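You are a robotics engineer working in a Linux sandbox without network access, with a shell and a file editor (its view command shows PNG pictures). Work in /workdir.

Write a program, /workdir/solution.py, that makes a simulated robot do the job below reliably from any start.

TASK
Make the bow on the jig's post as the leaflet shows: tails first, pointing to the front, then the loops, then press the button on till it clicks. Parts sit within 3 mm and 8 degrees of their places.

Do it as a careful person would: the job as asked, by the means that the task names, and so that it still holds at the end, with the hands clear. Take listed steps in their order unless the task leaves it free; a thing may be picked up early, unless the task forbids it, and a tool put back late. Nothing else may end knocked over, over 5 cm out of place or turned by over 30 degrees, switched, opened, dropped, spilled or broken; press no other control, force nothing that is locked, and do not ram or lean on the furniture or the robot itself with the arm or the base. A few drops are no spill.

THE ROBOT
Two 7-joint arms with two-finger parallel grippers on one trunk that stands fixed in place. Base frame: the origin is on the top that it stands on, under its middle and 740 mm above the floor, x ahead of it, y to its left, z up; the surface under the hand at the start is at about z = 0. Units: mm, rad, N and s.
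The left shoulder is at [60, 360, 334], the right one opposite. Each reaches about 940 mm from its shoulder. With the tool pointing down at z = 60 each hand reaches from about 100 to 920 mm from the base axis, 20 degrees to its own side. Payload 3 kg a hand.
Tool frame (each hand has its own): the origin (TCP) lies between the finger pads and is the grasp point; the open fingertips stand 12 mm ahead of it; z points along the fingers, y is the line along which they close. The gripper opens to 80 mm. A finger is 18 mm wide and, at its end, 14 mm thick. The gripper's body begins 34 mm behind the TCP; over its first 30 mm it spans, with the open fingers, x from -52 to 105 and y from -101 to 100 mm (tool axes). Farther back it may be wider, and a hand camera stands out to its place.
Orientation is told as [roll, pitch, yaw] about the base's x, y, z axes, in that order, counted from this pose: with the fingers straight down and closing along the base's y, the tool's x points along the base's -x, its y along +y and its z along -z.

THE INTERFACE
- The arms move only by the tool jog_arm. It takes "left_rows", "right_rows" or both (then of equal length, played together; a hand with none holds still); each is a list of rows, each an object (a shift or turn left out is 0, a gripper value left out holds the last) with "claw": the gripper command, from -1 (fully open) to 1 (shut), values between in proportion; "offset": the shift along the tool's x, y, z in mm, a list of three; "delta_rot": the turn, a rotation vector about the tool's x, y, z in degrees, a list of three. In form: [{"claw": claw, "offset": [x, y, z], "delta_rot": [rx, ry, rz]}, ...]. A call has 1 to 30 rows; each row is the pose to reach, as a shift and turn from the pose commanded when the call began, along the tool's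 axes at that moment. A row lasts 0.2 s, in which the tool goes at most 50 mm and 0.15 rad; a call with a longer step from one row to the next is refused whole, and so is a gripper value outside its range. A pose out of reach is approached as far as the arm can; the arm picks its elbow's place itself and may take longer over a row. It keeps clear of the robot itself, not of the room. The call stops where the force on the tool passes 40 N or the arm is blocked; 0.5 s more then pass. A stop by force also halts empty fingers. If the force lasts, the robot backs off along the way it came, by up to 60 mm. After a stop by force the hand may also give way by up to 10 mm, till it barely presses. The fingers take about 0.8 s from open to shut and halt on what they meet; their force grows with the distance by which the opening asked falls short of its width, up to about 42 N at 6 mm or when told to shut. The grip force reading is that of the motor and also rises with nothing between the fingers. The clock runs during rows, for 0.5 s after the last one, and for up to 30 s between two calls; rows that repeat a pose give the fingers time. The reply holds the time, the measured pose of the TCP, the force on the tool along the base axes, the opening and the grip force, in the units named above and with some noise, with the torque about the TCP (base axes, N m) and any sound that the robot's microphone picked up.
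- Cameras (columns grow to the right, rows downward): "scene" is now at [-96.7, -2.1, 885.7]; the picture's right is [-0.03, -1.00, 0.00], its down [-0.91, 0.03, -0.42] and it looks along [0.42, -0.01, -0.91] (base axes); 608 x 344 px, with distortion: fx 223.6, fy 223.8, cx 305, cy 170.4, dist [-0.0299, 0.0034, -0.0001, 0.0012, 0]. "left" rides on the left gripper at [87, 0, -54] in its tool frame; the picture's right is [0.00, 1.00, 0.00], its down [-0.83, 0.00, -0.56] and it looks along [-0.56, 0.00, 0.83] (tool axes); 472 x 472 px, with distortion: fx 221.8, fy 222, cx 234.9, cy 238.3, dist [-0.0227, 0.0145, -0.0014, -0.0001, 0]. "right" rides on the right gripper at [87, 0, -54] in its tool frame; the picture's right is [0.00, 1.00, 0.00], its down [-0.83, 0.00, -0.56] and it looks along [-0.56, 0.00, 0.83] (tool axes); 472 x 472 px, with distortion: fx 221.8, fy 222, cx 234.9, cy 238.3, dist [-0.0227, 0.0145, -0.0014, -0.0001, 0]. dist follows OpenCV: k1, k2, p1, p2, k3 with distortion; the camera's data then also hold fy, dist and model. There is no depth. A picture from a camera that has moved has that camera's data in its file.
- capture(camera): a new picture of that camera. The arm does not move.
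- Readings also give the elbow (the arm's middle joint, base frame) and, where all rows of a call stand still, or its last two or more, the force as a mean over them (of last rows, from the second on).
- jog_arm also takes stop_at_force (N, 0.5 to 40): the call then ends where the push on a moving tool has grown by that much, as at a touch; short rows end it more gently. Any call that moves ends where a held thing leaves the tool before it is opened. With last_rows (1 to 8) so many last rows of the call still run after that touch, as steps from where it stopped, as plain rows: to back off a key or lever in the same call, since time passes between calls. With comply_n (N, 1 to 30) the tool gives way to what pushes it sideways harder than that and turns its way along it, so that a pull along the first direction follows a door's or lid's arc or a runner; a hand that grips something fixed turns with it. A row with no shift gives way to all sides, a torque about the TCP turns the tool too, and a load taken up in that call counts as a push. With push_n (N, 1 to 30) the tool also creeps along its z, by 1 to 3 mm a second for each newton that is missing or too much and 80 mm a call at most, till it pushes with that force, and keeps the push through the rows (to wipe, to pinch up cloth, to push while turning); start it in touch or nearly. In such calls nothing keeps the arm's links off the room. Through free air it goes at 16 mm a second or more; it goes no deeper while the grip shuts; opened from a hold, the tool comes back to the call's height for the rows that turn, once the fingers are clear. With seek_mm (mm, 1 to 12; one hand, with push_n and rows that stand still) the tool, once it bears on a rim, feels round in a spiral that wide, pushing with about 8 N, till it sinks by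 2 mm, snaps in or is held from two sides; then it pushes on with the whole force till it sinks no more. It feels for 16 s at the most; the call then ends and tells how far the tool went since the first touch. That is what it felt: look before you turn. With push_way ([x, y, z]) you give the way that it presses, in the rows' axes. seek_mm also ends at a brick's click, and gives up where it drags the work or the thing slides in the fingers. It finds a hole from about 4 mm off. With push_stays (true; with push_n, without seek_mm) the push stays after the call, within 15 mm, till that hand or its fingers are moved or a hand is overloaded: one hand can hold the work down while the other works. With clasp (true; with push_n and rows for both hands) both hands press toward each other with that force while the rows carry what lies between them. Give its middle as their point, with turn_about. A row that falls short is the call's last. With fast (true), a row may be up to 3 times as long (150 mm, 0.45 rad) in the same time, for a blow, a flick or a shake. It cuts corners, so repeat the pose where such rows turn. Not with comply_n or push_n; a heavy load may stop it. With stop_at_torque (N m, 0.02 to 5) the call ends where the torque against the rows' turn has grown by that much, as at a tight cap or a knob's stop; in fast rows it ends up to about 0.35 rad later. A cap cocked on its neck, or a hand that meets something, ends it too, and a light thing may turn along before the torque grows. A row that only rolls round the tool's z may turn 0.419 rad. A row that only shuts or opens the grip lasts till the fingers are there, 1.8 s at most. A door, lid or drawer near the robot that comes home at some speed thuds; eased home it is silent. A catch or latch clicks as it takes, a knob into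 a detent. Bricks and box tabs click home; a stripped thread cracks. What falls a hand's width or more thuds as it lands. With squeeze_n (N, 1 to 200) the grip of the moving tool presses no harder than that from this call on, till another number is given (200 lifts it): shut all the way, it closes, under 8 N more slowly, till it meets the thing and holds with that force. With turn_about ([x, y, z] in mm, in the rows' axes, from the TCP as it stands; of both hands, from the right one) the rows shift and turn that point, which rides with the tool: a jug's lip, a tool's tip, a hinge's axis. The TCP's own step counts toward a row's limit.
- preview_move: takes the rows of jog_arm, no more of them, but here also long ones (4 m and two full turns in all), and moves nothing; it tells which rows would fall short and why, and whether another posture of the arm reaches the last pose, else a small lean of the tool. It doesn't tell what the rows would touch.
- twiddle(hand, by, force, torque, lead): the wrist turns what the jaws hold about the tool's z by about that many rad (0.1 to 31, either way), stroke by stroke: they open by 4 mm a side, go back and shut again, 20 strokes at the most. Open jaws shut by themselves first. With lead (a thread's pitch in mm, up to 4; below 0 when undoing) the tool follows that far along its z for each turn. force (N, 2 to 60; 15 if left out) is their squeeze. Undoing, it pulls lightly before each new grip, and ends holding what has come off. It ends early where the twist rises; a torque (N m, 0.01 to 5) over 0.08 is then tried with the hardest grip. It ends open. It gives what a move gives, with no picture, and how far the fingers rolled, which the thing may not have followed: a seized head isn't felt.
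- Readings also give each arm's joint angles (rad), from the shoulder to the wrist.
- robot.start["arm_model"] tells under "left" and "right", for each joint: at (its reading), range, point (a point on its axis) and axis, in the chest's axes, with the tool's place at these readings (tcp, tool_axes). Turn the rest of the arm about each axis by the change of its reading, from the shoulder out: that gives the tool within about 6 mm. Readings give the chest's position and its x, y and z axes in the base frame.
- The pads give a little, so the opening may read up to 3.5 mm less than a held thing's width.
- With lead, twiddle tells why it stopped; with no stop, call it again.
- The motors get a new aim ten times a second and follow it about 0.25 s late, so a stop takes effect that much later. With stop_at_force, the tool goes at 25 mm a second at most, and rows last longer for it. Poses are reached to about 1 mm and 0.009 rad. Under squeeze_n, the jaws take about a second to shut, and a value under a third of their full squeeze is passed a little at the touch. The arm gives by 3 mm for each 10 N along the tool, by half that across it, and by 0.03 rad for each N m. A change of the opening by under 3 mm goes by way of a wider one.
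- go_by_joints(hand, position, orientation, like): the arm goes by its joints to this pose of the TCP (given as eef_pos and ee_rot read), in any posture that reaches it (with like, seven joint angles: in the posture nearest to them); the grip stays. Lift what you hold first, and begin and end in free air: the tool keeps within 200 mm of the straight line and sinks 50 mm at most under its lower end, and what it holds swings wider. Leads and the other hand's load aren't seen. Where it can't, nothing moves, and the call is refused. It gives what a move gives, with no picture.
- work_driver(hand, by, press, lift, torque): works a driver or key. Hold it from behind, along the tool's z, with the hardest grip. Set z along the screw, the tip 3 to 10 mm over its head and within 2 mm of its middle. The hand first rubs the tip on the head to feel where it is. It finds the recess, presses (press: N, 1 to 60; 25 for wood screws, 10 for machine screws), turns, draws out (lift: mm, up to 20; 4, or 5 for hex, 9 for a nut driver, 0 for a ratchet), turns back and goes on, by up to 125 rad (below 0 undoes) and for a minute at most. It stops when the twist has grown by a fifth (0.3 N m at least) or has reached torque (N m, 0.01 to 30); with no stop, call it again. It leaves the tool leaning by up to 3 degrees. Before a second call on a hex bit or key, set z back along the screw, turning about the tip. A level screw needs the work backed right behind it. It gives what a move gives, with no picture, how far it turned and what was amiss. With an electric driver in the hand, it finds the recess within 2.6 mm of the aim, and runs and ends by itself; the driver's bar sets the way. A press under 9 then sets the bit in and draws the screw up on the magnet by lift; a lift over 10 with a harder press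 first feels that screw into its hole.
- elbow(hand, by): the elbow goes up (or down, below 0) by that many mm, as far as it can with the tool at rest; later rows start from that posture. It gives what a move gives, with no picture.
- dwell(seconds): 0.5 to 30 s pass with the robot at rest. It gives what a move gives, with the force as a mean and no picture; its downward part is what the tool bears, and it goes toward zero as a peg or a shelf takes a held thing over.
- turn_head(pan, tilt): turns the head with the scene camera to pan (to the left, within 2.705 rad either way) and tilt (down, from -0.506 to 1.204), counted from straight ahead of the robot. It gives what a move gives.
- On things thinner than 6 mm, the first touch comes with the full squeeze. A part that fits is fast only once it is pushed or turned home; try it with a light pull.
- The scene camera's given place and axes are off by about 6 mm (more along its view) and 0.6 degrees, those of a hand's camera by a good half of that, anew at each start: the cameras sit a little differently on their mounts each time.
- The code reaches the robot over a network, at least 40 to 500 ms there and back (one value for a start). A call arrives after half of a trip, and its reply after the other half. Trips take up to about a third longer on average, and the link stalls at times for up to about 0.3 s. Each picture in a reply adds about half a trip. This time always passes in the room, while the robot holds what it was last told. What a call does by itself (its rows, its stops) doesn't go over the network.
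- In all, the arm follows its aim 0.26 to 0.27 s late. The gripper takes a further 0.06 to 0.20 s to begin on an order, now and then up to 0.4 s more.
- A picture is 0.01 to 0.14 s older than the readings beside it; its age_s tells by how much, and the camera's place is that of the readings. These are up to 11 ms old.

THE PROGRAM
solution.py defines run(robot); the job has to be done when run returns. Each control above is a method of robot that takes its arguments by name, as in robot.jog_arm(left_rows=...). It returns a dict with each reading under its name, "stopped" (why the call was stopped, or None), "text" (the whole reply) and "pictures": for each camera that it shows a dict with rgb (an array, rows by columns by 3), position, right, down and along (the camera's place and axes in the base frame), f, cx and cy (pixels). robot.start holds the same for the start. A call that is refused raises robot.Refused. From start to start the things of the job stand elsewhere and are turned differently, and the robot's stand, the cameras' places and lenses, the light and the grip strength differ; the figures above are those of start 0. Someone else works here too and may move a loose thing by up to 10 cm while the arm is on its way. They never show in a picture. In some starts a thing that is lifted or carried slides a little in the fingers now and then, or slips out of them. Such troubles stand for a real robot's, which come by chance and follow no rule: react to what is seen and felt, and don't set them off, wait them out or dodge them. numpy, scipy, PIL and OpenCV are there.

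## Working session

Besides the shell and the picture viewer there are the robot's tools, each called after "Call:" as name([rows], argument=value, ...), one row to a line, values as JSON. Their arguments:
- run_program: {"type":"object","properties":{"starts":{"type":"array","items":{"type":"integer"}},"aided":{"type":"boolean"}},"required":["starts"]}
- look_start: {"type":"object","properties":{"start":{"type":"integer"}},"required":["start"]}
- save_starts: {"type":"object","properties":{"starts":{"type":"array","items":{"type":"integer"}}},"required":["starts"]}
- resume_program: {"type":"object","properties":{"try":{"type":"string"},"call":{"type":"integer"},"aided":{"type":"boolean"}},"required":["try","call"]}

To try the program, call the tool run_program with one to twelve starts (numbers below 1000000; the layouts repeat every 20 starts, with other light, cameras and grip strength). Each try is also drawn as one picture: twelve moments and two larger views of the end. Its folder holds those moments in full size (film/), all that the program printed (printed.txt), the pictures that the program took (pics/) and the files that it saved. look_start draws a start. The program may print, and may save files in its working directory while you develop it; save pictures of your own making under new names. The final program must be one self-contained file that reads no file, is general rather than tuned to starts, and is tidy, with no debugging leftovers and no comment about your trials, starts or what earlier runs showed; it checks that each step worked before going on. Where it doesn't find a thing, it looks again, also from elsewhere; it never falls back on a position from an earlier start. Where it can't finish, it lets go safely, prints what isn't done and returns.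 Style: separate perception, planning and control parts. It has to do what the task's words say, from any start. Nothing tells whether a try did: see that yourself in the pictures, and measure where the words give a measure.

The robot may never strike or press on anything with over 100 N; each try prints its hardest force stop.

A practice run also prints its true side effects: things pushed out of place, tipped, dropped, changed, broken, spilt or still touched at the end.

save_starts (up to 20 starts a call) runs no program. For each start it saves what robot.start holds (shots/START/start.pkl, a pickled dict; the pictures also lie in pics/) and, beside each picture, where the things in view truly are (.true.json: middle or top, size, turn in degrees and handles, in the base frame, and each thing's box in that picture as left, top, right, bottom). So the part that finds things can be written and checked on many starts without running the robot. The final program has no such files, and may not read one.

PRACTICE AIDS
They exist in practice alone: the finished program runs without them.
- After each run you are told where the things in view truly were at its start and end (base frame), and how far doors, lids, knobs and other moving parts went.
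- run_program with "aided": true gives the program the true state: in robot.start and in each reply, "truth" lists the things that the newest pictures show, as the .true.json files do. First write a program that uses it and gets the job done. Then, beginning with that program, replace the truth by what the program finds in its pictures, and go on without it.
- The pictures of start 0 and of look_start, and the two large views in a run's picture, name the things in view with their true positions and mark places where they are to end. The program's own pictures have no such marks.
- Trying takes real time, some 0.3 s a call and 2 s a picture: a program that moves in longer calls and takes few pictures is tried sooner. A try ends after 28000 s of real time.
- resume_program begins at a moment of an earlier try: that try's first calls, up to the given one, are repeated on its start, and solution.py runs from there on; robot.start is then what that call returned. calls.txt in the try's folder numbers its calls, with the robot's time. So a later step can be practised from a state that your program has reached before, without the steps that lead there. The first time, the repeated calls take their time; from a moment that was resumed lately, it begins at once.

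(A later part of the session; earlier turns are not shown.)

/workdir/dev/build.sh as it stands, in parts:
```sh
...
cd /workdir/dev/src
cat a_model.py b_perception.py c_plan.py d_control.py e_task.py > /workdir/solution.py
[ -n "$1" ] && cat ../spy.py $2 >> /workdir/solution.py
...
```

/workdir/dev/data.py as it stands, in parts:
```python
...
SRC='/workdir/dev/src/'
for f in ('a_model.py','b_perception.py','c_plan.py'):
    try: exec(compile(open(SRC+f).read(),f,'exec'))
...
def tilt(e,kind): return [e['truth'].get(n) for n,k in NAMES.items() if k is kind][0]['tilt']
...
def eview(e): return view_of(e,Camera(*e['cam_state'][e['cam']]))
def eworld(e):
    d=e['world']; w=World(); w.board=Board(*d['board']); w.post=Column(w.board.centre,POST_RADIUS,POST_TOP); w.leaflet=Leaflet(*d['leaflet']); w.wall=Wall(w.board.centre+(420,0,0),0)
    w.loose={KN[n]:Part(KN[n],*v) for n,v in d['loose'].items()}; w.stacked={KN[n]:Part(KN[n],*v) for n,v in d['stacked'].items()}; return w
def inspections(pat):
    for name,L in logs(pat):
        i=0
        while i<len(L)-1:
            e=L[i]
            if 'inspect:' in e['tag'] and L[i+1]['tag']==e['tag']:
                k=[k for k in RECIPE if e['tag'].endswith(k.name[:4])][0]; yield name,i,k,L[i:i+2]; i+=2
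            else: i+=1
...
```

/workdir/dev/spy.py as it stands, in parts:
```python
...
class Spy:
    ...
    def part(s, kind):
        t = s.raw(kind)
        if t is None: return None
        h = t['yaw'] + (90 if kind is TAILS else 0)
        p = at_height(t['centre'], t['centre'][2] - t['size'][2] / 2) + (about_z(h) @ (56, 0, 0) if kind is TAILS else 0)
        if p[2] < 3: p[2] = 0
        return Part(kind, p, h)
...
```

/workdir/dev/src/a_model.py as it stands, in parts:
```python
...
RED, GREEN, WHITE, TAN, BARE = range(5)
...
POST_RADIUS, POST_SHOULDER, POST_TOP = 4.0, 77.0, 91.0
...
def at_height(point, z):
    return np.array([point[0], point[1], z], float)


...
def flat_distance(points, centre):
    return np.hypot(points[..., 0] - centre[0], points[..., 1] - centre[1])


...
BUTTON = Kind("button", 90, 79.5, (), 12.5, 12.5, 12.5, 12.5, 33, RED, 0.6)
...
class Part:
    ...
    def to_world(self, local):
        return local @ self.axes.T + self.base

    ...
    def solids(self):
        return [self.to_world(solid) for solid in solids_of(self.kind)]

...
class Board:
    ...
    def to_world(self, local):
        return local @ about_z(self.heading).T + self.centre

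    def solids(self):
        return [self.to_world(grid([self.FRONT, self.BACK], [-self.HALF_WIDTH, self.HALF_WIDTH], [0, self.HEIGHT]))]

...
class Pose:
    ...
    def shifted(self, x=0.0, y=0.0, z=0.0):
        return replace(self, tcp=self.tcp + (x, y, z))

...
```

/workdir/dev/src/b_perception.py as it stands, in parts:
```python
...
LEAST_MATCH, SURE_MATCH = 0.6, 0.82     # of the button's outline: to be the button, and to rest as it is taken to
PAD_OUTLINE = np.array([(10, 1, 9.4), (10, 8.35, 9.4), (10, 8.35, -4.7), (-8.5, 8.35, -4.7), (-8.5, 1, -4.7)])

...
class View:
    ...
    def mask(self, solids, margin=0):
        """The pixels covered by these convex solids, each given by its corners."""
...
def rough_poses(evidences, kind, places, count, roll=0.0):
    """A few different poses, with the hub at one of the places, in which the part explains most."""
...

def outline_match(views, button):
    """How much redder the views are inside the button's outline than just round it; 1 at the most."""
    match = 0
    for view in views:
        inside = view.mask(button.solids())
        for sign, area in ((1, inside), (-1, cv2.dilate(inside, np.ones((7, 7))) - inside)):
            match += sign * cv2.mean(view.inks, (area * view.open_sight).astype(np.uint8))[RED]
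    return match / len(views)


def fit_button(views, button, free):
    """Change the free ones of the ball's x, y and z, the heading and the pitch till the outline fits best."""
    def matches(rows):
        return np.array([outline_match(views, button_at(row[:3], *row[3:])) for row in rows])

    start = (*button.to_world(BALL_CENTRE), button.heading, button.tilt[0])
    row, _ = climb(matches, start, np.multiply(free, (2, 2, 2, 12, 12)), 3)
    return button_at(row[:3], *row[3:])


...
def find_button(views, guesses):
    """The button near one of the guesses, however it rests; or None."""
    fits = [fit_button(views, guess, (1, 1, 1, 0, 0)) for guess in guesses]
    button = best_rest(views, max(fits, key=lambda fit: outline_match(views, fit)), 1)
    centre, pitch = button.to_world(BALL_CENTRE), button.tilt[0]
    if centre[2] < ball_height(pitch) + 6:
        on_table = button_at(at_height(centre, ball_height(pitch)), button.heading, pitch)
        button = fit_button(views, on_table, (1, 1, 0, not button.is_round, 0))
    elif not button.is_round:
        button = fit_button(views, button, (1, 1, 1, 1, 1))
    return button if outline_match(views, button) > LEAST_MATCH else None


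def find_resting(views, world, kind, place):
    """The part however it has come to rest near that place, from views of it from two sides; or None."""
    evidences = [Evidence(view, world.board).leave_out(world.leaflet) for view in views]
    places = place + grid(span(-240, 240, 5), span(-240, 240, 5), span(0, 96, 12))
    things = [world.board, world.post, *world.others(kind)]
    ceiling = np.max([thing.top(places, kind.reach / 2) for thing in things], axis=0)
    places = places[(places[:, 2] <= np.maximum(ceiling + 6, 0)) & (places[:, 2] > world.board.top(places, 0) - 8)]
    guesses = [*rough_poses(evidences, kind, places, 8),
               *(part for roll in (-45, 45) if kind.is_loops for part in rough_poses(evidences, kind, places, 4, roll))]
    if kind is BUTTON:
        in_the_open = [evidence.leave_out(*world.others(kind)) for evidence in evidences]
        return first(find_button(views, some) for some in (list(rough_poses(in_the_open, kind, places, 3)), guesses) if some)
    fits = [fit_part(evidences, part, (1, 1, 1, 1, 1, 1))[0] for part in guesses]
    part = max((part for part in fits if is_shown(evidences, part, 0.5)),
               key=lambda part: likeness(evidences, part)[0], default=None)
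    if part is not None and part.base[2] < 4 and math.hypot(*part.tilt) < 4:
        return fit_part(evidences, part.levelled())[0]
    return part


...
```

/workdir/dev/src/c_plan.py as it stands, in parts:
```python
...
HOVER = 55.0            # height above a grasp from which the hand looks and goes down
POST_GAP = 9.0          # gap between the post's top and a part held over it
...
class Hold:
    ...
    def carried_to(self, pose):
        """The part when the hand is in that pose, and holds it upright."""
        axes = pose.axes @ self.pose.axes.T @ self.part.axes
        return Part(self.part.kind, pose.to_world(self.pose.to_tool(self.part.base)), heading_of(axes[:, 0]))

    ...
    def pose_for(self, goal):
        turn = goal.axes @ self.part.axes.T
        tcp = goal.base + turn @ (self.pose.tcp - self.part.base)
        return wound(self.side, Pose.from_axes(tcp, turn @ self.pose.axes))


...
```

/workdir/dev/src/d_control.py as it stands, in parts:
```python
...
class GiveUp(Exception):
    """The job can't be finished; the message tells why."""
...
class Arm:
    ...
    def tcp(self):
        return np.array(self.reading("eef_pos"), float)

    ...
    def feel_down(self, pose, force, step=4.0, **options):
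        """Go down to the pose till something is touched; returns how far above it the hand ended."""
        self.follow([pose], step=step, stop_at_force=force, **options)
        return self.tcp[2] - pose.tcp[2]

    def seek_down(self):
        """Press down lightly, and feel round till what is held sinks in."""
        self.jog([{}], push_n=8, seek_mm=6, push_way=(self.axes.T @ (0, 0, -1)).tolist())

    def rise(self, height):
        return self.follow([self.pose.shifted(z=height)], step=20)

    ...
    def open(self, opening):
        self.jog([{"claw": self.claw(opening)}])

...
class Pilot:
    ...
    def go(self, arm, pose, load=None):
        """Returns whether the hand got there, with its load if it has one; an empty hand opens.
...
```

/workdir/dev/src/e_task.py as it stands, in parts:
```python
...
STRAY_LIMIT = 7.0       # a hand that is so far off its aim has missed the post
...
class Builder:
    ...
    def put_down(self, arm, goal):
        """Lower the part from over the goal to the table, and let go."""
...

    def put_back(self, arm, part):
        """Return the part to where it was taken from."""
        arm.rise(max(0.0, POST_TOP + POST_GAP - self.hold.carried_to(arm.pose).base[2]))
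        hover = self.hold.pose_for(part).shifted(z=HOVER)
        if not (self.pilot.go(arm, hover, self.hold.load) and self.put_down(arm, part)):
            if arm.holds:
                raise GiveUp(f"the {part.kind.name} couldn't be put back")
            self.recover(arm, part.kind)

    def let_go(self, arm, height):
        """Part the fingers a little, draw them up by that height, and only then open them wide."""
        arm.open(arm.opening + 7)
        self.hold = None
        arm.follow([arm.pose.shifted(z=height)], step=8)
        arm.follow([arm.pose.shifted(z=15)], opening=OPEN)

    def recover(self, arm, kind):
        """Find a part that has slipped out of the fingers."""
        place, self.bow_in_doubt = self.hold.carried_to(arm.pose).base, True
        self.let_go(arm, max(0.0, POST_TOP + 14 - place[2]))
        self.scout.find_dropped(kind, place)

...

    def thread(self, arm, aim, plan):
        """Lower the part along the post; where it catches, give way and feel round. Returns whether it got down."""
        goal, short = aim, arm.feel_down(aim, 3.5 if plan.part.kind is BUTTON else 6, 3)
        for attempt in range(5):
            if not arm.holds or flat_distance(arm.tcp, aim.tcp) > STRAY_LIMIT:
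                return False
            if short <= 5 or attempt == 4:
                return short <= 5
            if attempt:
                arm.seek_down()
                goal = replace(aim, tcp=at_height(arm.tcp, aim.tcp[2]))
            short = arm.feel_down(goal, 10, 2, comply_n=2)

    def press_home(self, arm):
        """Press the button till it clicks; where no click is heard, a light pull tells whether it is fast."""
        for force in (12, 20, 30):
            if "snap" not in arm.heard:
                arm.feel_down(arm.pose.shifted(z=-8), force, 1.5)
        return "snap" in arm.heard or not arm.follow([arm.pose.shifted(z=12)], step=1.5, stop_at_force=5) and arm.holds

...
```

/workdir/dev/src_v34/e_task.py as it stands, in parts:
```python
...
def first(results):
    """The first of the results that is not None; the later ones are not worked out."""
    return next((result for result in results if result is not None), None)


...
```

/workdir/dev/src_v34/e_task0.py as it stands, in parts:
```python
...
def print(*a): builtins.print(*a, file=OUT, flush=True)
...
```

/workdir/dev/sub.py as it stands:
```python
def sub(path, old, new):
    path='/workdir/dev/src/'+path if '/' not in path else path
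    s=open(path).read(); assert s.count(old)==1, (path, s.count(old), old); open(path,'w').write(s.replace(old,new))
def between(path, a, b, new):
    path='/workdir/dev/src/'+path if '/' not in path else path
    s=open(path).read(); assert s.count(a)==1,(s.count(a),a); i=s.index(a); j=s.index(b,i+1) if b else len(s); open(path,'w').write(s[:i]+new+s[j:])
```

```bash
cd /workdir; cat dev/src/c_plan.py | tail -n +291; cat /tmp/b9.py; cat /tmp/b2.py
```

```text
        if cost < math.inf:
            yield Pick(cost, side, grasp, lying)


class Planner:
    """Finds the plans for one kind of part, best first, and unlike those that have failed."""

    def __init__(self, world, kind, failed=()):
        self.world, self.kind, self.failed = world, kind, failed
        self.seatings = {}

    def ways_to_seat(self, side, grasp):
        """Each (cost, goal) with which a part held in that grasp can be put on the post."""
        if (side, grasp) not in self.seatings:
            kind, ways = self.kind, []
            usable = kind is not TAILS or abs(grasp.twist) < 90
            longest_drop = 13.0 if kind.is_loops else 2.0
            for turn in ((0,) if kind is TAILS else (0, 180)) if usable else ():
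                goal = self.world.seated(kind, turn)
                cost = strain(side, grasp.pose(side, goal))
                drop = drop_onto_seat(self.world, side, grasp, goal) if cost < math.inf else math.inf
                if drop <= longest_drop:
                    ways.append((cost + 1.5 * drop, self.world.seated(kind, turn, drop)))
            self.seatings[side, grasp] = ways
        return self.seatings[side, grasp]

    def direct_plans(self, part, margin, dearest=math.inf):
        plans = []
        for cost, side, grasp, lying in ways_to_pick(self.world, part, hub_grasps(self.kind)):
            for extra, goal in self.ways_to_seat(side, grasp):
                swing = abs(grasp.pose(side, goal).yaw - grasp.pose(side, lying).yaw)
                plans.append(Plan(side, grasp, lying, goal, True, cost + extra + 0.04 * swing))
        for plan in sorted(plans, key=lambda plan: plan.cost):
            if plan.cost <= dearest and hand_fits(self.world, plan.side, plan.grasp, plan.part, margin):
                yield plan

    def is_free(self, spot, gap):
        """Whether the part could lie there: on the table among the other things, touching none."""
        world, others = self.world, self.world.others(self.kind)
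        landmarks = [world.loose[self.kind].base, *world.first_places, *SHOULDERS.values(),
                     *world.leaflet.to_world(grid([0], [-Leaflet.HALF_WIDTH, Leaflet.HALF_WIDTH], [0]))]
        table = cv2.convexHull(np.float32(landmarks)[:, :2].copy())
        if cv2.pointPolygonTest(table, (spot.base[0], spot.base[1]), True) < -50:
            return False
        obstacles = [(thing.top, gap, 0) for thing in (*world.fixtures, world.board, *ROBOT_COLUMNS, *others)]
        return lift_needed(spot.underside(), obstacles, 0.0) <= 0

    def is_handy(self, spot):
        """Whether the part is easy to take from there to the post."""
        return (all(flat_distance(spot.base, plan.part.base) > 35 for plan in self.failed if plan.onto_post)
                and any(self.direct_plans(spot, ROOMY, EASY_COST)))

    def free_spots(self, part):
        """Places near the part where it could be put down, the nearest first."""
        shifts = grid(span(-240, 240, 40), span(-240, 240, 40), np.arange(-180, 180, 30) if self.kind.bands else [0])
        spots = (Part(self.kind, at_height(part.base + (x, y, 0), 0.0), part.heading + turn)
                 for x, y, turn in sorted(shifts, key=lambda shift: math.hypot(*shift[:2]) + 0.4 * abs(shift[2])))
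        free = (spot for spot in spots if base_distance(spot.base) > 220 and self.is_free(spot, 18))
        return itertools.islice(free, 150)

    def picks(self, part, margin, grasps):
        """The best of the picks for which there is room."""
        picks = sorted(ways_to_pick(self.world, part, grasps), key=lambda pick: pick.cost)
        fitting = (pick for pick in picks if hand_fits(self.world, pick.side, pick.grasp, pick.part, margin))
        return list(itertools.islice(fitting, 40))

    def best_shifts(self, choices):
        """The two best plans among these choices, each a pick and a goal on the table."""
        plans = [Plan(side, grasp, part, goal, False, cost + strain(side, grasp.pose(side, goal)))
                 for (cost, side, grasp, part), goal in choices]
        plans = (plan for plan in sorted(plans, key=lambda plan: plan.cost) if plan.cost < HARD_COST + 30
                 and hand_fits(self.world, plan.side, plan.grasp, plan.goal, ROOMY))
        return itertools.islice(plans, 2)

    def shifting_plans(self, part, margin, grasps):
        """Plans that put the part down where it is easy to take for the post."""
        picks = self.picks(part, margin, grasps)
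        for spot in filter(self.is_handy, self.free_spots(part) if picks else ()):
            yield from self.best_shifts((pick, replace(spot, heading=spot.heading + pick.part.heading - part.heading))
                                        for pick in picks)

    def righting_plans(self, button):
        """Plans that stand a fallen button up where it is easy to take for the post."""
        picks = self.picks(button, TIGHT, righting_grasps())
        for spot in filter(self.is_handy, self.free_spots(button) if picks else ()):
            yield from self.button_shifts(picks, spot.to_world(BALL_CENTRE), range(0, 360, 30))

    def laying_plans(self, button):
        """Plans that lay a fallen button down turned so that it can be stood up."""
        picks = self.picks(button, TIGHT, laying_grasps(button))
        for spot in self.free_spots(button) if picks else ():
            centre = at_height(spot.base, BALL_RADIUS)
            headings = [way for way in range(0, 360, 45) if self.is_easy_to_right(button_at(centre, way, LYING_PITCH))]
            yield from self.button_shifts(picks, centre, headings)

    def button_shifts(self, picks, centre, headings):
        return self.best_shifts((pick, button_at(centre, heading, pick.grasp.pitch_left))
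                                for pick, heading in itertools.product(picks, headings))

    def is_easy_to_right(self, button):
        return any(pick.cost < EASY_COST / 2 for pick in self.picks(button, ROOMY, righting_grasps()))

    def sliding_plans(self, part, margin):
        """Plans that slide a part out of a corner, with the shut fingers behind its hub."""
        for distance in (40, 60, 80) if self.kind.bands else ():
            plans = []
            for way, flip, lean, side in itertools.product(range(0, 360, 15), (0, 180), (15, 30), SIDES):
                x, y, _ = about_z(way) @ (-HUB_RADIUS - 13, 0, 0)
                grasp = Grasp(way + flip, -lean if flip else lean, (x, y, 6), 0, 0)
                goal = replace(part, base=part.to_world(about_z(way) @ (distance, 0, 0)))
                cost = sum(strain(side, grasp.pose(side, place)) for place in (part, goal))
                plans.append(Plan(side, grasp, part, goal, False, cost + 20 * abs(math.cos(math.radians(way)))))
            for plan in sorted((plan for plan in plans if plan.cost < math.inf), key=lambda plan: plan.cost):
                places = [replace(part, base=base) for base in np.linspace(part.base, plan.goal.base, 5)]
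                if (all(self.is_free(place, margin.beside) for place in places[2:])
                        and all(hand_fits(self.world, plan.side, plan.grasp, place, margin) for place in places)
                        and self.is_handy(plan.goal)):
                    yield plan

    def sorts_of_plans(self, part):
        """Straight to the post if that is easy, else by way of a better place; never straight if it lies askew."""
        if part.is_toppled:
            yield from (self.righting_plans(part), self.laying_plans(part))
            return
        for margin in (ROOMY, TIGHT) if part.on_table else (TIGHT,):
            if part.on_table:
                yield self.direct_plans(part, margin, HARD_COST)
            for grasps in (hub_grasps, band_grasps) if margin is ROOMY else (hub_grasps, cramped_grasps, band_grasps):
                yield self.shifting_plans(part, margin, grasps(self.kind))
            yield self.sliding_plans(part.levelled(), margin)
            if part.on_table:
                yield self.direct_plans(part, margin)

    def plans(self, part):
        for plans in self.sorts_of_plans(part):
            yield from (plan for plan in itertools.islice(plans, 12) if not any(map(plan.repeats, self.failed)))


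class Router:
    """Finds paths from start to goal, up and over whatever is in the way."""

    SHARES = np.linspace(0, 1, 21)
    DETOURS = [np.zeros(3)] + [about_z(way) @ (size, 0, 0) for size in (60, 140) for way in range(0, 360, 45)]
    TURNING_PHASES = ((0, 1), (0, 0.6), (0.4, 1), (0.3, 0.7))

    def __init__(self, world, side, start, goal, load=None):
        self.side, self.start, self.goal, self.load = side, start, goal, load
        self.hand = hand_points(OPEN, 18)
        self.obstacles = [(thing.top, 14, 12) for thing in (world.post, *world.stacked.values()) if thing]
        self.obstacles += [(world.leaflet.top, 24, 15)] if world.leaflet else []
        self.guard = min(BASE_GUARD + 10, *(base_distance(pose.to_world(self.hand)) for pose in (start, goal)))
        self.wall = world.wall

    def passes_wall(self, path):
        """Whether the hand and its load stay off the wall, or no nearer to it than at the ends."""
        if self.wall is None:
            return True
        body = self.hand if self.load is None else np.vstack([self.hand, self.load])
        gaps = [self.wall.distance(pose.to_world(body)).min() for pose in (self.start, *path)]
        return min(gaps) > min(10, gaps[0], gaps[-1]) - 5

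    def paths(self):
        """The paths, best first; each is worked out only when its least possible cost comes up."""
        ends = [Posture(self.side, pose).awkwardness for pose in (self.start, self.goal)]
        least = max(self.start.tcp[2], self.goal.tcp[2]) + max(ends)
        straight = self.start.tcp[:2] + self.SHARES[:, None] * (self.goal.tcp - self.start.tcp)[:2]
        queue = []
        for detour, phase, upright in itertools.product(self.DETOURS, self.TURNING_PHASES, (False, True)):
            way = straight + np.sin(np.pi * self.SHARES)[:, None] * detour[:2]
            cost = (0.25 * np.linalg.norm(np.diff(way, axis=0), axis=1).sum() + 10 * (1 - phase[1] + phase[0])
                    + upright * (5 if self.load is None else 40))
            heapq.heappush(queue, (cost + least, len(queue), (way, phase, upright), None))
        while queue:
            cost, rank, shape, path = heapq.heappop(queue)
            if path is None:
                extra, path = self.lay_out(*shape)
                heapq.heappush(queue, (cost - least + extra, rank, shape, path))
            elif self.passes_wall(path):
                yield path

    def choices(self):
        """A few good paths that differ from each other."""
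        return itertools.islice(self.paths(), 0, 15, 3)

    def lay_out(self, way, phase, upright):
        """The poses along that way over the table, and what their height and posture cost."""
        turned = np.interp(self.SHARES, phase, (0, 1))
        leaning = np.interp(self.SHARES, (0, 0.25, 0.75, 1), (1, not upright, not upright, 1))
        poses = [Pose(at_height(place, 0), pose.yaw, pose.lean * share, pose.roll) for place, share, pose
                 in zip(way, leaning, (self.start.towards(self.goal, share) for share in turned))]
        points = np.array([pose.to_world(self.hand) for pose in poses])
        cost = 20 * max(0, self.guard - 1 - base_distance(points))
        need = lift_needed(points, self.obstacles, TRAVEL_FLOOR)
        if self.load is not None:
            points = np.array([pose.to_world(self.load) for pose in poses])
            cost += 20 * max(0, *(column.radius + 15 - flat_distance(points, column.centre).min()
                                  for column in ROBOT_COLUMNS))
            need = np.maximum(need, lift_needed(points, self.obstacles, TRAVEL_FLOOR))
        height = max(self.start.tcp[2], self.goal.tcp[2])
        points = np.array([Posture(self.side, pose.shifted(z=height)).points - (0, 0, height) for pose in poses])
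        need = np.maximum(need, lift_needed(points, self.obstacles, TRAVEL_FLOOR))
        need = np.max([need, np.r_[need[1:], 0], np.r_[0, need[:-1]]], axis=0)
        need[0], need[-1] = max(need[0], self.start.tcp[2]), max(need[-1], self.goal.tcp[2])
        heights = np.minimum(np.maximum.accumulate(need), np.maximum.accumulate(need[::-1])[::-1])
        heights = np.max(heights - 400 * np.abs(self.SHARES - self.SHARES[:, None]), axis=1)
        path = [pose.shifted(z=z) for pose, z in zip(poses, heights)] + [self.goal]
        cost += heights.max() + max(Posture(self.side, pose).awkwardness for pose in (self.start, *path[1::2]))
        return cost, path


def errands(world, plan):
    """Ways to carry out a plan from the pose over the part, for asking whether the arm can."""
    hover, end = plan.grip.shifted(z=HOVER), plan.grasp.pose(plan.side, plan.goal)
    load = Hold(plan.side, plan.grip, plan.part).load
    for carry in Router(world, plan.side, hover, end.shifted(z=plan.descent), load).choices():
        yield [hover, plan.grip, hover, *carry, end]


def turning_grasps(world, part):
    """Each (side, grasp) with which a hand can turn a part that is on the post, the best first."""
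    ends, ways = (part, replace(part, heading=part.heading + world.turn_needed(part))), []
    for side, grasp in itertools.product(SIDES, hub_grasps(part.kind)):
        cost = grasp.cost + max(strain(side, grasp.pose(side, end)) for end in ends)
        if cost < math.inf and (part.kind is not TAILS or abs(grasp.twist) < 90):
            short = max(drop_onto_seat(world, side, replace(grasp, width=grasp.width + 7), end) for end in ends)
            if short < 7.5:
                ways.append((cost + 4 * short, side, replace(grasp, anchor=(0, 0, grasp.anchor[2] + short))))
    return [way[1:] for way in sorted(ways, key=lambda way: way[0])]


def lookout(side, place, height, yaw=0.0, lean=24.0):
    """A pose from which the hand's camera looks nearly straight down on that place."""
    return wound(side, Pose(at_height(place, height) + about_z(yaw) @ (0.17 * height, 0, 0), yaw, lean))


def lookouts(world, place, height):
    """Each (side, pose) from which a hand can look down on that place, the easiest first."""
    ways = []
    for side, yaw, lean in itertools.product(SIDES, range(-150, 181, 30), (24, 10)):
        pose, crossing = lookout(side, place, height, yaw, lean), max(0, -place[1] * SIDES[side])
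        cost = strain(side, pose) + 0.1 * abs(yaw) + 0.4 * (24 - lean) + 0.1 * crossing
        if cost < math.inf and is_clear(world, side, pose):
            ways.append((cost, side, pose))
    return [way[1:] for way in sorted(ways, key=lambda way: way[0])]


def is_clear(world, side, pose):
    hand, obstacles = pose.to_world(hand_points(OPEN, 18)), [(thing.top, 20, 15) for thing in world.tall_things]
    return arm_fits(world, side, pose) and lift_needed(hand, obstacles, TRAVEL_FLOOR) <= 0


def post_lookouts(world, side):
    """Two poses, a quarter turn apart, with the post's tip close before the hand's camera."""
    place = at_height(world.post.centre, POST_TOP + 35)
    pairs = [[wound(side, Pose(place, yaw + turn, 10.0)) for turn in (-45, 45)] for yaw in range(-90, 91, 15)]
    return min(pairs, key=lambda pair: sum(strain(side, pose) + 1000 * (not arm_fits(world, side, pose))
                                           for pose in pair))


def parking(world, side, busy_y):
    """A pose out of the way of the other arm, which works at that y and on its own side of it."""
    sign, shoulder, middle = SIDES[side], SHOULDERS[side], world.board.centre[1]
    sideways = np.clip(sign * (np.clip(busy_y, middle - 300, middle + 300) - shoulder[1]) + 400, -80, 310)
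    heading = sign * math.degrees(math.asin(sideways / 380))
    return Pose(at_height(shoulder + about_z(heading) @ (380, 0, 0), 340.0), heading, 0.0)


exec(open('/workdir/dev/data.py').read())
fb=find_button
def find_button(views,guesses):
    global LEAST_MATCH
    LEAST_MATCH=0; b=fb(views,guesses)
    ins=[cv2.mean(v.inks,(v.mask(b.solids())*v.open_sight).astype(np.uint8))[RED] for v in views]
    print('   ',len(guesses),b.to_world(np.array([0,0,16.5])).round(0),round(b.tilt[0]),[round(outline_match([v],b),2) for v in views],np.round(ins,2),flush=True); return None
n=0
for name,i,k,es in inspections('039*'):
    if k is not BUTTON: continue
    n+=1
    if n%2!=int(sys.argv[1]): continue
    T=es[0]['seen']['red bow button']; vs=[eview(e) for e in es]; w=eworld(es[0]); place=at_height((vs[0].tcp+vs[1].tcp)/2,0)-(37,0,0)
    print(name,i,T['centre'],T['tilt'],place.round()); find_resting(vs,w,BUTTON,place)
exec(open('/workdir/dev/data.py').read())
n=0
for pat in sys.argv[2:]:
  for name,i,k,es in inspections(pat):
    if k is not BUTTON or 'cam_state' not in es[0]: continue
    if '038_start140' in name and i>14: continue
    n+=1
    if n%2!=int(sys.argv[1]): continue
    T=[e['truth'].get('red bow button') for e in es]; T=T[0] or T[1]
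    vs=[eview(e) for e in es]; w=eworld(es[0]); place=at_height((vs[0].tcp+vs[1].tcp)/2,0)-(37,0,0); t=time.time()
    p=find_resting(vs,w,BUTTON,place); t=time.time()-t
    print(name,i,T and (T['centre'],T['tilt']),'->',p and ((p.to_world(np.array([0,0,16.5]))-(T['centre'] if T else 0)).round(1),round(p.heading),round(p.tilt[0]),'m%.2f'%outline_match(vs,p),p.on_table),'t%.0f'%t,flush=True)
```

```bash
cd /workdir; cat > /tmp/ed1.py <<'EOF'
exec(open('/workdir/dev/sub.py').read())
between('e_task.py','    def put_back(self, arm, part):','    def let_go(','''    def put_back(self, arm, part):
        """Return the part to where it was taken from."""
        base = self.hold.carried_to(arm.pose).base
        over_place = flat_distance(base, part.base) < 6
        if not over_place:
            arm.rise(max(0.0, POST_TOP + POST_GAP - base[2]))
            over_place = self.pilot.go(arm, self.hold.pose_for(part).shifted(z=HOVER), self.hold.load)
        if not (over_place and self.put_down(arm, part)):
            if arm.holds:
                raise GiveUp(f"the {part.kind.name} couldn't be put back")
            self.recover(arm, part.kind)

''')
between('e_task.py','    def thread(self, arm, aim, plan):','    def press_home(','''    def thread(self, arm, aim, plan):
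        """Lower the part along the post; where it catches, give way and feel round. Returns whether it got down."""
        def is_on_course():
            return arm.holds and flat_distance(arm.tcp, aim.tcp) < STRAY_LIMIT

        goal, short = aim, arm.feel_down(aim, 3.5 if plan.part.kind is BUTTON else 6, 3)
        for attempt in range(4):
            if short <= 5 or not is_on_course():
                break
            if attempt:
                arm.seek_down()
                goal = replace(aim, tcp=at_height(arm.tcp, aim.tcp[2]))
            short = arm.feel_down(goal, 10, 2, comply_n=2)
        return short <= 5 and is_on_course()

''')
between('b_perception.py','def outline_match(views, button):','def fit_button(','''def redness(view, area):
    return cv2.mean(view.inks, (area * view.open_sight).astype(np.uint8))[RED]


def outline_match(views, button):
    """How much redder the views are inside the button's outline than just round it; 1 at the most."""
    insides = [view.mask(button.solids()) for view in views]
    return np.mean([redness(view, inside) - redness(view, cv2.dilate(inside, np.ones((7, 7))) - inside)
                    for view, inside in zip(views, insides)])


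''')
sub('b_perception.py','''    return button if outline_match(views, button) > LEAST_MATCH else None


def find_resting''','''    all_red = all(redness(view, view.mask(button.solids())) > LEAST_REDNESS for view in views)
    return button if all_red and outline_match(views, button) > LEAST_MATCH else None


def find_resting''')
sub('b_perception.py','''PAD_OUTLINE =''','''LEAST_REDNESS = 0.8                     # within that outline; red ribbon shows other inks too
PAD_OUTLINE =''')
sub('b_perception.py','''        return first(find_button(views, some) for some in (list(rough_poses(in_the_open, kind, places, 3)), guesses) if some)
''','''        best_guesses = list(rough_poses(in_the_open, kind, places, 3))
        return first(find_button(views, some) for some in (best_guesses, guesses) if some)
''')
EOF
python3 /tmp/ed1.py && dev/build.sh && python3 dev/lint.py; cat dev/data.py | head -60
```

```text
2131 /workdir/solution.py
unused local banded_print along
unused run
long lines []
import pickle, glob, sys, re, time, json
SRC='/workdir/dev/src/'
for f in ('a_model.py','b_perception.py','c_plan.py'):
    try: exec(compile(open(SRC+f).read(),f,'exec'))
    except FileNotFoundError: pass
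NAMES = {"banded ribbon tails": TAILS, "snowflake ribbon loops": SNOWFLAKE, "red striped ribbon loops": STRIPED,
         "dotted ribbon loops": DOTTED, "small lime ribbon loops": LIME, "red bow button": BUTTON}
def logs(pat='02[01]_*'):
    for f in sorted(glob.glob(f'/workdir/runs/{pat}/log.pkl')):
        L=pickle.load(open(f,'rb'))
        if len(L)>6: yield f.split('/')[-2],L
def truth(e,kind):
    T=e['truth']; t=[T.get(n) for n,k in NAMES.items() if k is kind][0]
    if t is None: return None
    h=t['yaw']+(90 if kind is TAILS else 0)
    p=at_height(t['centre'],t['centre'][2]-t['size'][2]/2)+(about_z(h)@(56,0,0) if kind is TAILS else 0)
    if p[2]<3: p[2]=0
    return Part(kind,p,h)
def tilt(e,kind): return [e['truth'].get(n) for n,k in NAMES.items() if k is kind][0]['tilt']
def kind_of(e): return next((k for k in RECIPE if e['tag'].endswith(k.name)),None)
def pose_of(e):
    c=e['cam'];R=e['read']; _,lean,yaw=np.degrees(R[c+'_ee_rot']); return Pose(np.array(R[c+'_eef_pos']),yaw,lean)
def sheet(ims,cols,out='/tmp/a.png'):
    h=max(i.shape[0] for i in ims);w=max(i.shape[1] for i in ims)
    W=np.zeros((h*((len(ims)+cols-1)//cols),w*cols,3),np.uint8)
    for k,i in enumerate(ims):
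        if i.ndim==2: i=np.dstack([i]*3)
        W[(k//cols)*h:(k//cols)*h+i.shape[0],(k%cols)*w:(k%cols)*w+i.shape[1]]=i
    cv2.imwrite(out,W[...,::-1])
np.set_printoptions(precision=2,suppress=True,linewidth=200)
def tool_of(e): return Rotation.from_euler('xyz',e['read'][e['cam']+'_ee_rot']).as_matrix()@FINGERS_DOWN

def view_of(e,cam):
    c=e['cam']
    if c=='scene': return View(e['pic'],cam)
    return View(e['pic'],cam,np.array(e['read'][c+'_eef_pos'],float),tool_of(e),e['read'][c+'_grip_width'])
def draw(im,uv,col=(0,255,255),sc=1,off=(0,0)):
    for p in uv.reshape(-1,2):
        if np.all(np.abs(p)<1900): cv2.circle(im,tuple(np.round(((p-off+.5)*sc-.5)*16).astype(int)),12,col,-1,cv2.LINE_AA,4)
import os
CAMS=pickle.load(open('/workdir/dev/cams.pkl','rb')) if os.path.exists('/workdir/dev/cams.pkl') else {}
def cam_of(name,L,c):
    if (name,c) not in CAMS:
        cam=Camera(CAMERA_MOUNT); vs=[view_of(e,cam) for e in L if e['cam']==c and e['tag'] in('start','survey')][:2]
        CAMS[name,c]=(find_mount(vs) if c!='scene' else None,find_wood(vs[-1])); pickle.dump(CAMS,open('/workdir/dev/cams.pkl','wb'))
    return Camera(*CAMS[name,c])
def vw(name,L,e): return view_of(e,cam_of(name,L,e['cam']))
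def rgb8(v,g=1): return np.clip((v.rgb-4)*g,0,255).astype(np.uint8)
def inkpic(m): return np.clip(m@np.array([[255,0,0],[0,220,0],[255,255,255],[60,90,255]]),0,255).astype(np.uint8)
def world_of(L):
    T=L[-1]['seen']; w=World(); p=at_height(T['green bow back']['centre'],0); w.board=Board(p,0); w.post=Column(p,POST_RADIUS,POST_TOP)
    t=[e for e in L if e['tag']=='survey'][-1]['seen']['bow leaflet']; w.leaflet=Leaflet(at_height(t['centre'],0)-about_z(t['yaw']+90)@(96,0,0),t['yaw']+90); return w
def err(p,t): return np.r_[p.base-t.base,wrap(p.heading-t.heading,p.kind.period)*bool(p.kind.bands)]
def staged(name,L):
    """yield (entry, world as known before it)"""
    w=world_of(L); rng=np.random.default_rng(0)
    for e in L:
        if e['tag']=='survey':
            for k in RECIPE:
                p=truth(e,k)
```

```bash
cd /workdir; sed -i "s/'m%.2f'%outline_match(vs,p)/'m%.2f'%outline_match(vs,p),[round(redness(v,v.mask(p.solids())),2) for v in vs]/" /tmp/b2.py; (timeout 550 python3 /tmp/b2.py 0 '038*' '037*' > /tmp/o0.txt 2>&1 &  timeout 550 python3 /tmp/b2.py 1 '038*' '037*' > /tmp/o1.txt 2>&1; wait); cat /tmp/o0.txt /tmp/o1.txt | sort | cut -c1-200
```

```text
037_start140 39 ([416.0, -187.0, 13.0], 82) -> None t29
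037_start142 31 ([444.0, 53.0, 17.0], 0) -> (array([-0.6, -1.3, -0.5]), 0, 0, 'm0.85', [0.87, 0.85], True) t8
037_start145 33 ([497.0, -91.0, 17.0], 0) -> (array([ 0.9,  1.2, -0.5]), 0, 0, 'm0.84', [0.88, 0.83], True) t9
038_start140 11 ([502.0, -272.0, 13.0], 90) -> (array([ 0.3, -0.4, -0.9]), 267, 84, 'm0.88', [0.91, 0.93], False) t10
038_start140 13 ([502.0, -272.0, 13.0], 90) -> None t12
038_start140 9 ([502.0, -272.0, 13.0], 90) -> (array([ 1.1, -0.6, -0.9]), 267, 84, 'm0.88', [0.92, 0.94], False) t11
038_start141 13 ([585.0, 171.0, 13.0], 82) -> (array([ 0.4,  1.5, -0.9]), 156, 84, 'm0.89', [0.92, 0.94], False) t10
038_start141 15 ([585.0, 171.0, 13.0], 82) -> (array([ 0.4, -0.5, -0.9]), 156, 84, 'm0.88', [0.96, 0.95], False) t11
038_start141 19 ([485.0, 161.0, 13.0], 90) -> (array([-0. , -0.3, -0.9]), 180, 84, 'm0.88', [0.91, 0.93], False) t8
038_start141 22 ([485.0, 161.0, 13.0], 90) -> (array([-0.3, -0.3, -0.9]), 183, 84, 'm0.88', [0.91, 0.93], False) t8
038_start141 24 ([495.0, 160.0, 17.0], 0) -> (array([ 0.6,  0.5, -0.5]), 0, 0, 'm0.85', [0.87, 0.89], True) t8
038_start141 28 ([503.0, 157.0, 13.0], 90) -> (array([ 1.2,  0.3, -0.9]), 27, 84, 'm0.88', [0.91, 0.93], False) t12
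038_start141 31 ([485.0, 155.0, 12.0], 85) -> (array([1.2, 0.2, 0.1]), 0, 84, 'm0.88', [0.91, 0.94], False) t11
038_start141 34 ([466.0, 150.0, 17.0], 0) -> (array([ 0.1, -0.1, -0.5]), 0, 0, 'm0.85', [0.85, 0.88], True) t9
038_start141 38 ([532.0, 206.0, 13.0], 84) -> (array([ 0.1,  1.4, -0.9]), 171, 84, 'm0.89', [0.93, 0.96], False) t9
038_start141 40 ([532.0, 206.0, 13.0], 84) -> (array([ 0.8,  0.6, -0.9]), 171, 84, 'm0.87', [0.94, 0.95], False) t10
038_start141 43 ([497.0, 228.0, 13.0], 84) -> (array([ 0.2, -0.9, -0.9]), -6, 84, 'm0.87', [0.95, 0.96], False) t8
038_start141 45 ([497.0, 228.0, 13.0], 84) -> (array([-1.1,  0.4, -0.9]), 363, 84, 'm0.78', [0.87, 0.84], False) t11
038_start141 49 ([487.0, 231.0, 12.0], 85) -> (array([-0.6, -0.7,  0.1]), 180, 84, 'm0.86', [0.92, 0.96], False) t8
038_start141 52 ([496.0, 224.0, 17.0], 0) -> (array([ 0.9, -0.9, -0.5]), 0, 0, 'm0.85', [0.86, 0.89], True) t7
038_start141 9 ([507.0, 166.0, 17.0], 0) -> (array([-1.4, -0.2, -0.5]), 0, 0, 'm0.84', [0.87, 0.89], True) t8
038_start143 11 ([317.0, -383.0, 13.0], 83) -> (array([-0.8, -0.1, -0.9]), 33, 84, 'm0.89', [0.93, 0.92], False) t9
038_start143 14 ([303.0, -392.0, 17.0], 0) -> (array([ 0. ,  0.1, -0.5]), 0, 0, 'm0.85', [0.87, 0.86], True) t7
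038_start143 19 ([266.0, -483.0, 17.0], 0) -> (array([-0.8,  0.1, -0.5]), 0, 0, 'm0.87', [0.88, 0.89], True) t7
038_start143 23 ([265.0, -483.0, 17.0], 0) -> (array([-1.2,  0.2, -0.5]), 0, 0, 'm0.86', [0.88, 0.87], True) t7
038_start143 27 ([265.0, -484.0, 17.0], 0) -> (array([-0.4,  1. , -0.5]), 0, 0, 'm0.87', [0.88, 0.89], True) t7
038_start143 9 ([317.0, -383.0, 13.0], 83) -> (array([-1. ,  0.1, -0.9]), 33, 84, 'm0.89', [0.93, 0.95], False) t10
038_start147 13 ([453.0, -164.0, 17.0], 180) -> (array([ 1.2,  0.9, -0.5]), 0, 0, 'm0.80', [0.84, 0.9], True) t9
038_start147 16 ([453.0, -164.0, 17.0], 180) -> (array([ 1.2, -0.3, -0.5]), 0, 0, 'm0.83', [0.87, 0.89], True) t8
038_start147 19 ([416.0, -189.0, 13.0], 82) -> (array([ 0.5, -0.4, -0.9]), 12, 84, 'm0.87', [0.88, 0.92], False) t11
038_start147 22 ([396.0, -190.0, 13.0], 83) -> (array([-0. , -0.1, -0.9]), -3, 84, 'm0.86', [0.89, 0.91], False) t9
038_start147 25 ([380.0, -194.0, 17.0], 0) -> (array([ 0.6,  0. , -0.5]), 0, 0, 'm0.82', [0.83, 0.83], True) t7
038_start147 29 ([279.0, -23.0, 13.0], 90) -> (array([ 0.3, -0.6, -0.9]), -12, 84, 'm0.83', [0.94, 0.99], False) t8
038_start147 31 ([279.0, -23.0, 13.0], 90) -> (array([ 0.1, -0.6, -0.9]), -6, 84, 'm0.84', [0.91, 0.94], False) t11
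```

```bash
cd /workdir; cat > /tmp/b10.py <<'EOF'
exec(open('/workdir/dev/data.py').read())
fb=find_button
def find_button(views,guesses):
    global LEAST_MATCH, LEAST_REDNESS
    LEAST_MATCH=0; LEAST_REDNESS=0; b=fb(views,guesses)
    ins=[redness(v,v.mask(b.solids())) for v in views]
    print('   ',len(guesses),b.to_world(np.array([0,0,16.5])).round(0),round(b.tilt[0]),[round(outline_match([v],b),2) for v in views],np.round(ins,2),flush=True); return None
n=0
for pat,idx in (('037_start140',(39,)),('038_start140',(13,)),('039*',None)):
  for name,i,k,es in inspections(pat):
    if k is not BUTTON or (idx and i not in idx): continue
    n+=1
    if n%2!=int(sys.argv[1]): continue
    T=es[0]['seen']['red bow button']; vs=[eview(e) for e in es]; w=eworld(es[0]); place=at_height((vs[0].tcp+vs[1].tcp)/2,0)-(37,0,0)
    print(name,i,T['centre'],T['tilt'],place.round(),w.post.centre.round()); find_resting(vs,w,BUTTON,place)
EOF
(timeout 560 python3 /tmp/b10.py 0 > /tmp/o0.txt 2>&1 &  timeout 560 python3 /tmp/b10.py 1 > /tmp/o1.txt 2>&1; wait); cat /tmp/o0.txt /tmp/o1.txt | cut -c1-200
```

```text
038_start140 13 [502.0, -272.0, 13.0] 90 [ 279. -175.    0.] [360.  21.   0.]
    8 [ 199. -289.   16.] 0 [np.float64(0.39), np.float64(0.39)] [0.52 0.58]
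039_start144 31 [374.0, 58.0, 69.0] 38 [386.  49.   0.] [359. 120.   0.]
    8 [276.  53.  16.] 72 [np.float64(0.54), np.float64(0.54)] [0.69 0.68]
039_start144 35 [374.0, 58.0, 69.0] 38 [ 230. -141.    0.] [359. 120.   0.]
    8 [276.  52.  12.] 84 [np.float64(0.59), np.float64(0.53)] [0.76 0.71]
039_start144 39 [374.0, 58.0, 69.0] 38 [226. 388.   0.] [359. 120.   0.]
    8 [246. 165.  52.] 0 [np.float64(0.73), np.float64(0.36)] [0.81 0.53]
039_start146 31 [334.0, 147.0, 78.0] 166 [325.  92.   0.] [310. 120.   0.]
    8 [334. 149.  80.] 0 [np.float64(0.5), np.float64(0.42)] [0.94 0.98]
039_start146 35 [334.0, 147.0, 78.0] 166 [ 180. -132.    0.] [310. 120.   0.]
    8 [224.  55.  12.] 84 [np.float64(0.59), np.float64(0.83)] [0.78 0.89]
039_start147 42 [380.0, 142.0, 75.0] 138 [370.  85.   0.] [360. 120.   0.]
    8 [379. 134.  84.] 0 [np.float64(0.63), np.float64(0.56)] [0.92 0.85]
039_start150 30 [-237.0, -617.0, -727.0] 82 [386.  36.   0.] [359. 120.   0.]
    8 [274.  48.  24.] 0 [np.float64(0.48), np.float64(0.41)] [0.69 0.59]
039_start150 34 [-237.0, -617.0, -727.0] 82 [ 474. -181.    0.] [359. 120.   0.]
039_start150 38 [-237.0, -617.0, -727.0] 82 [267.  94.   0.] [359. 120.   0.]
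    8 [257. 150.  12.] 84 [np.float64(0.57), np.float64(0.62)] [0.74 0.75]
037_start140 39 [416.0, -187.0, 13.0] 82 [382.  21.   0.] [360.  20.   0.]
    3 [ 414. -184.   12.] 84 [np.float64(0.6), np.float64(0.75)] [0.79 0.85]
    8 [ 414. -184.   12.] 84 [np.float64(0.6), np.float64(0.75)] [0.79 0.85]
039_start140 32 [335.0, 31.0, 81.0] 64 [359.  10.   0.] [360.  20.   0.]
    8 [334.  33.  77.] 63 [np.float64(0.7), np.float64(0.74)] [0.95 0.95]
039_start144 33 [374.0, 58.0, 69.0] 38 [239. 118.   0.] [359. 120.   0.]
    8 [256. 151.  12.] 84 [np.float64(0.55), np.float64(0.56)] [0.72 0.75]
039_start144 37 [374.0, 58.0, 69.0] 38 [ 471. -180.    0.] [359. 120.   0.]
    8 [388.  39.  32.] 0 [np.float64(0.05), np.float64(0.26)] [0.18 0.31]
039_start144 41 [374.0, 58.0, 69.0] 38 [266. 147.   0.] [359. 120.   0.]
    8 [253. 151.  12.] 84 [np.float64(0.52), np.float64(0.57)] [0.7  0.75]
039_start146 33 [334.0, 147.0, 78.0] 166 [187. 110.   0.] [310. 120.   0.]
    8 [206. 154.  12.] 84 [np.float64(0.54), np.float64(0.55)] [0.73 0.75]
039_start146 37 [334.0, 147.0, 78.0] 166 [238.  65.   0.] [310. 120.   0.]
    8 [332. 146.  85.] 84 [np.float64(0.42), np.float64(0.75)] [0.77 0.96]
039_start147 44 [380.0, 142.0, 75.0] 138 [239. 119.   0.] [360. 120.   0.]
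    8 [382. 137.  78.] 84 [np.float64(0.45), np.float64(0.83)] [0.62 0.95]
039_start150 32 [-237.0, -617.0, -727.0] 82 [240. 118.   0.] [359. 120.   0.]
    8 [255. 150.  19.] 84 [np.float64(0.56), np.float64(0.56)] [0.72 0.73]
039_start150 36 [-237.0, -617.0, -727.0] 82 [ 232. -142.    0.] [359. 120.   0.]
    8 [252.  82.  29.] 84 [np.float64(0.49), np.float64(0.81)] [0.65 0.93]
```

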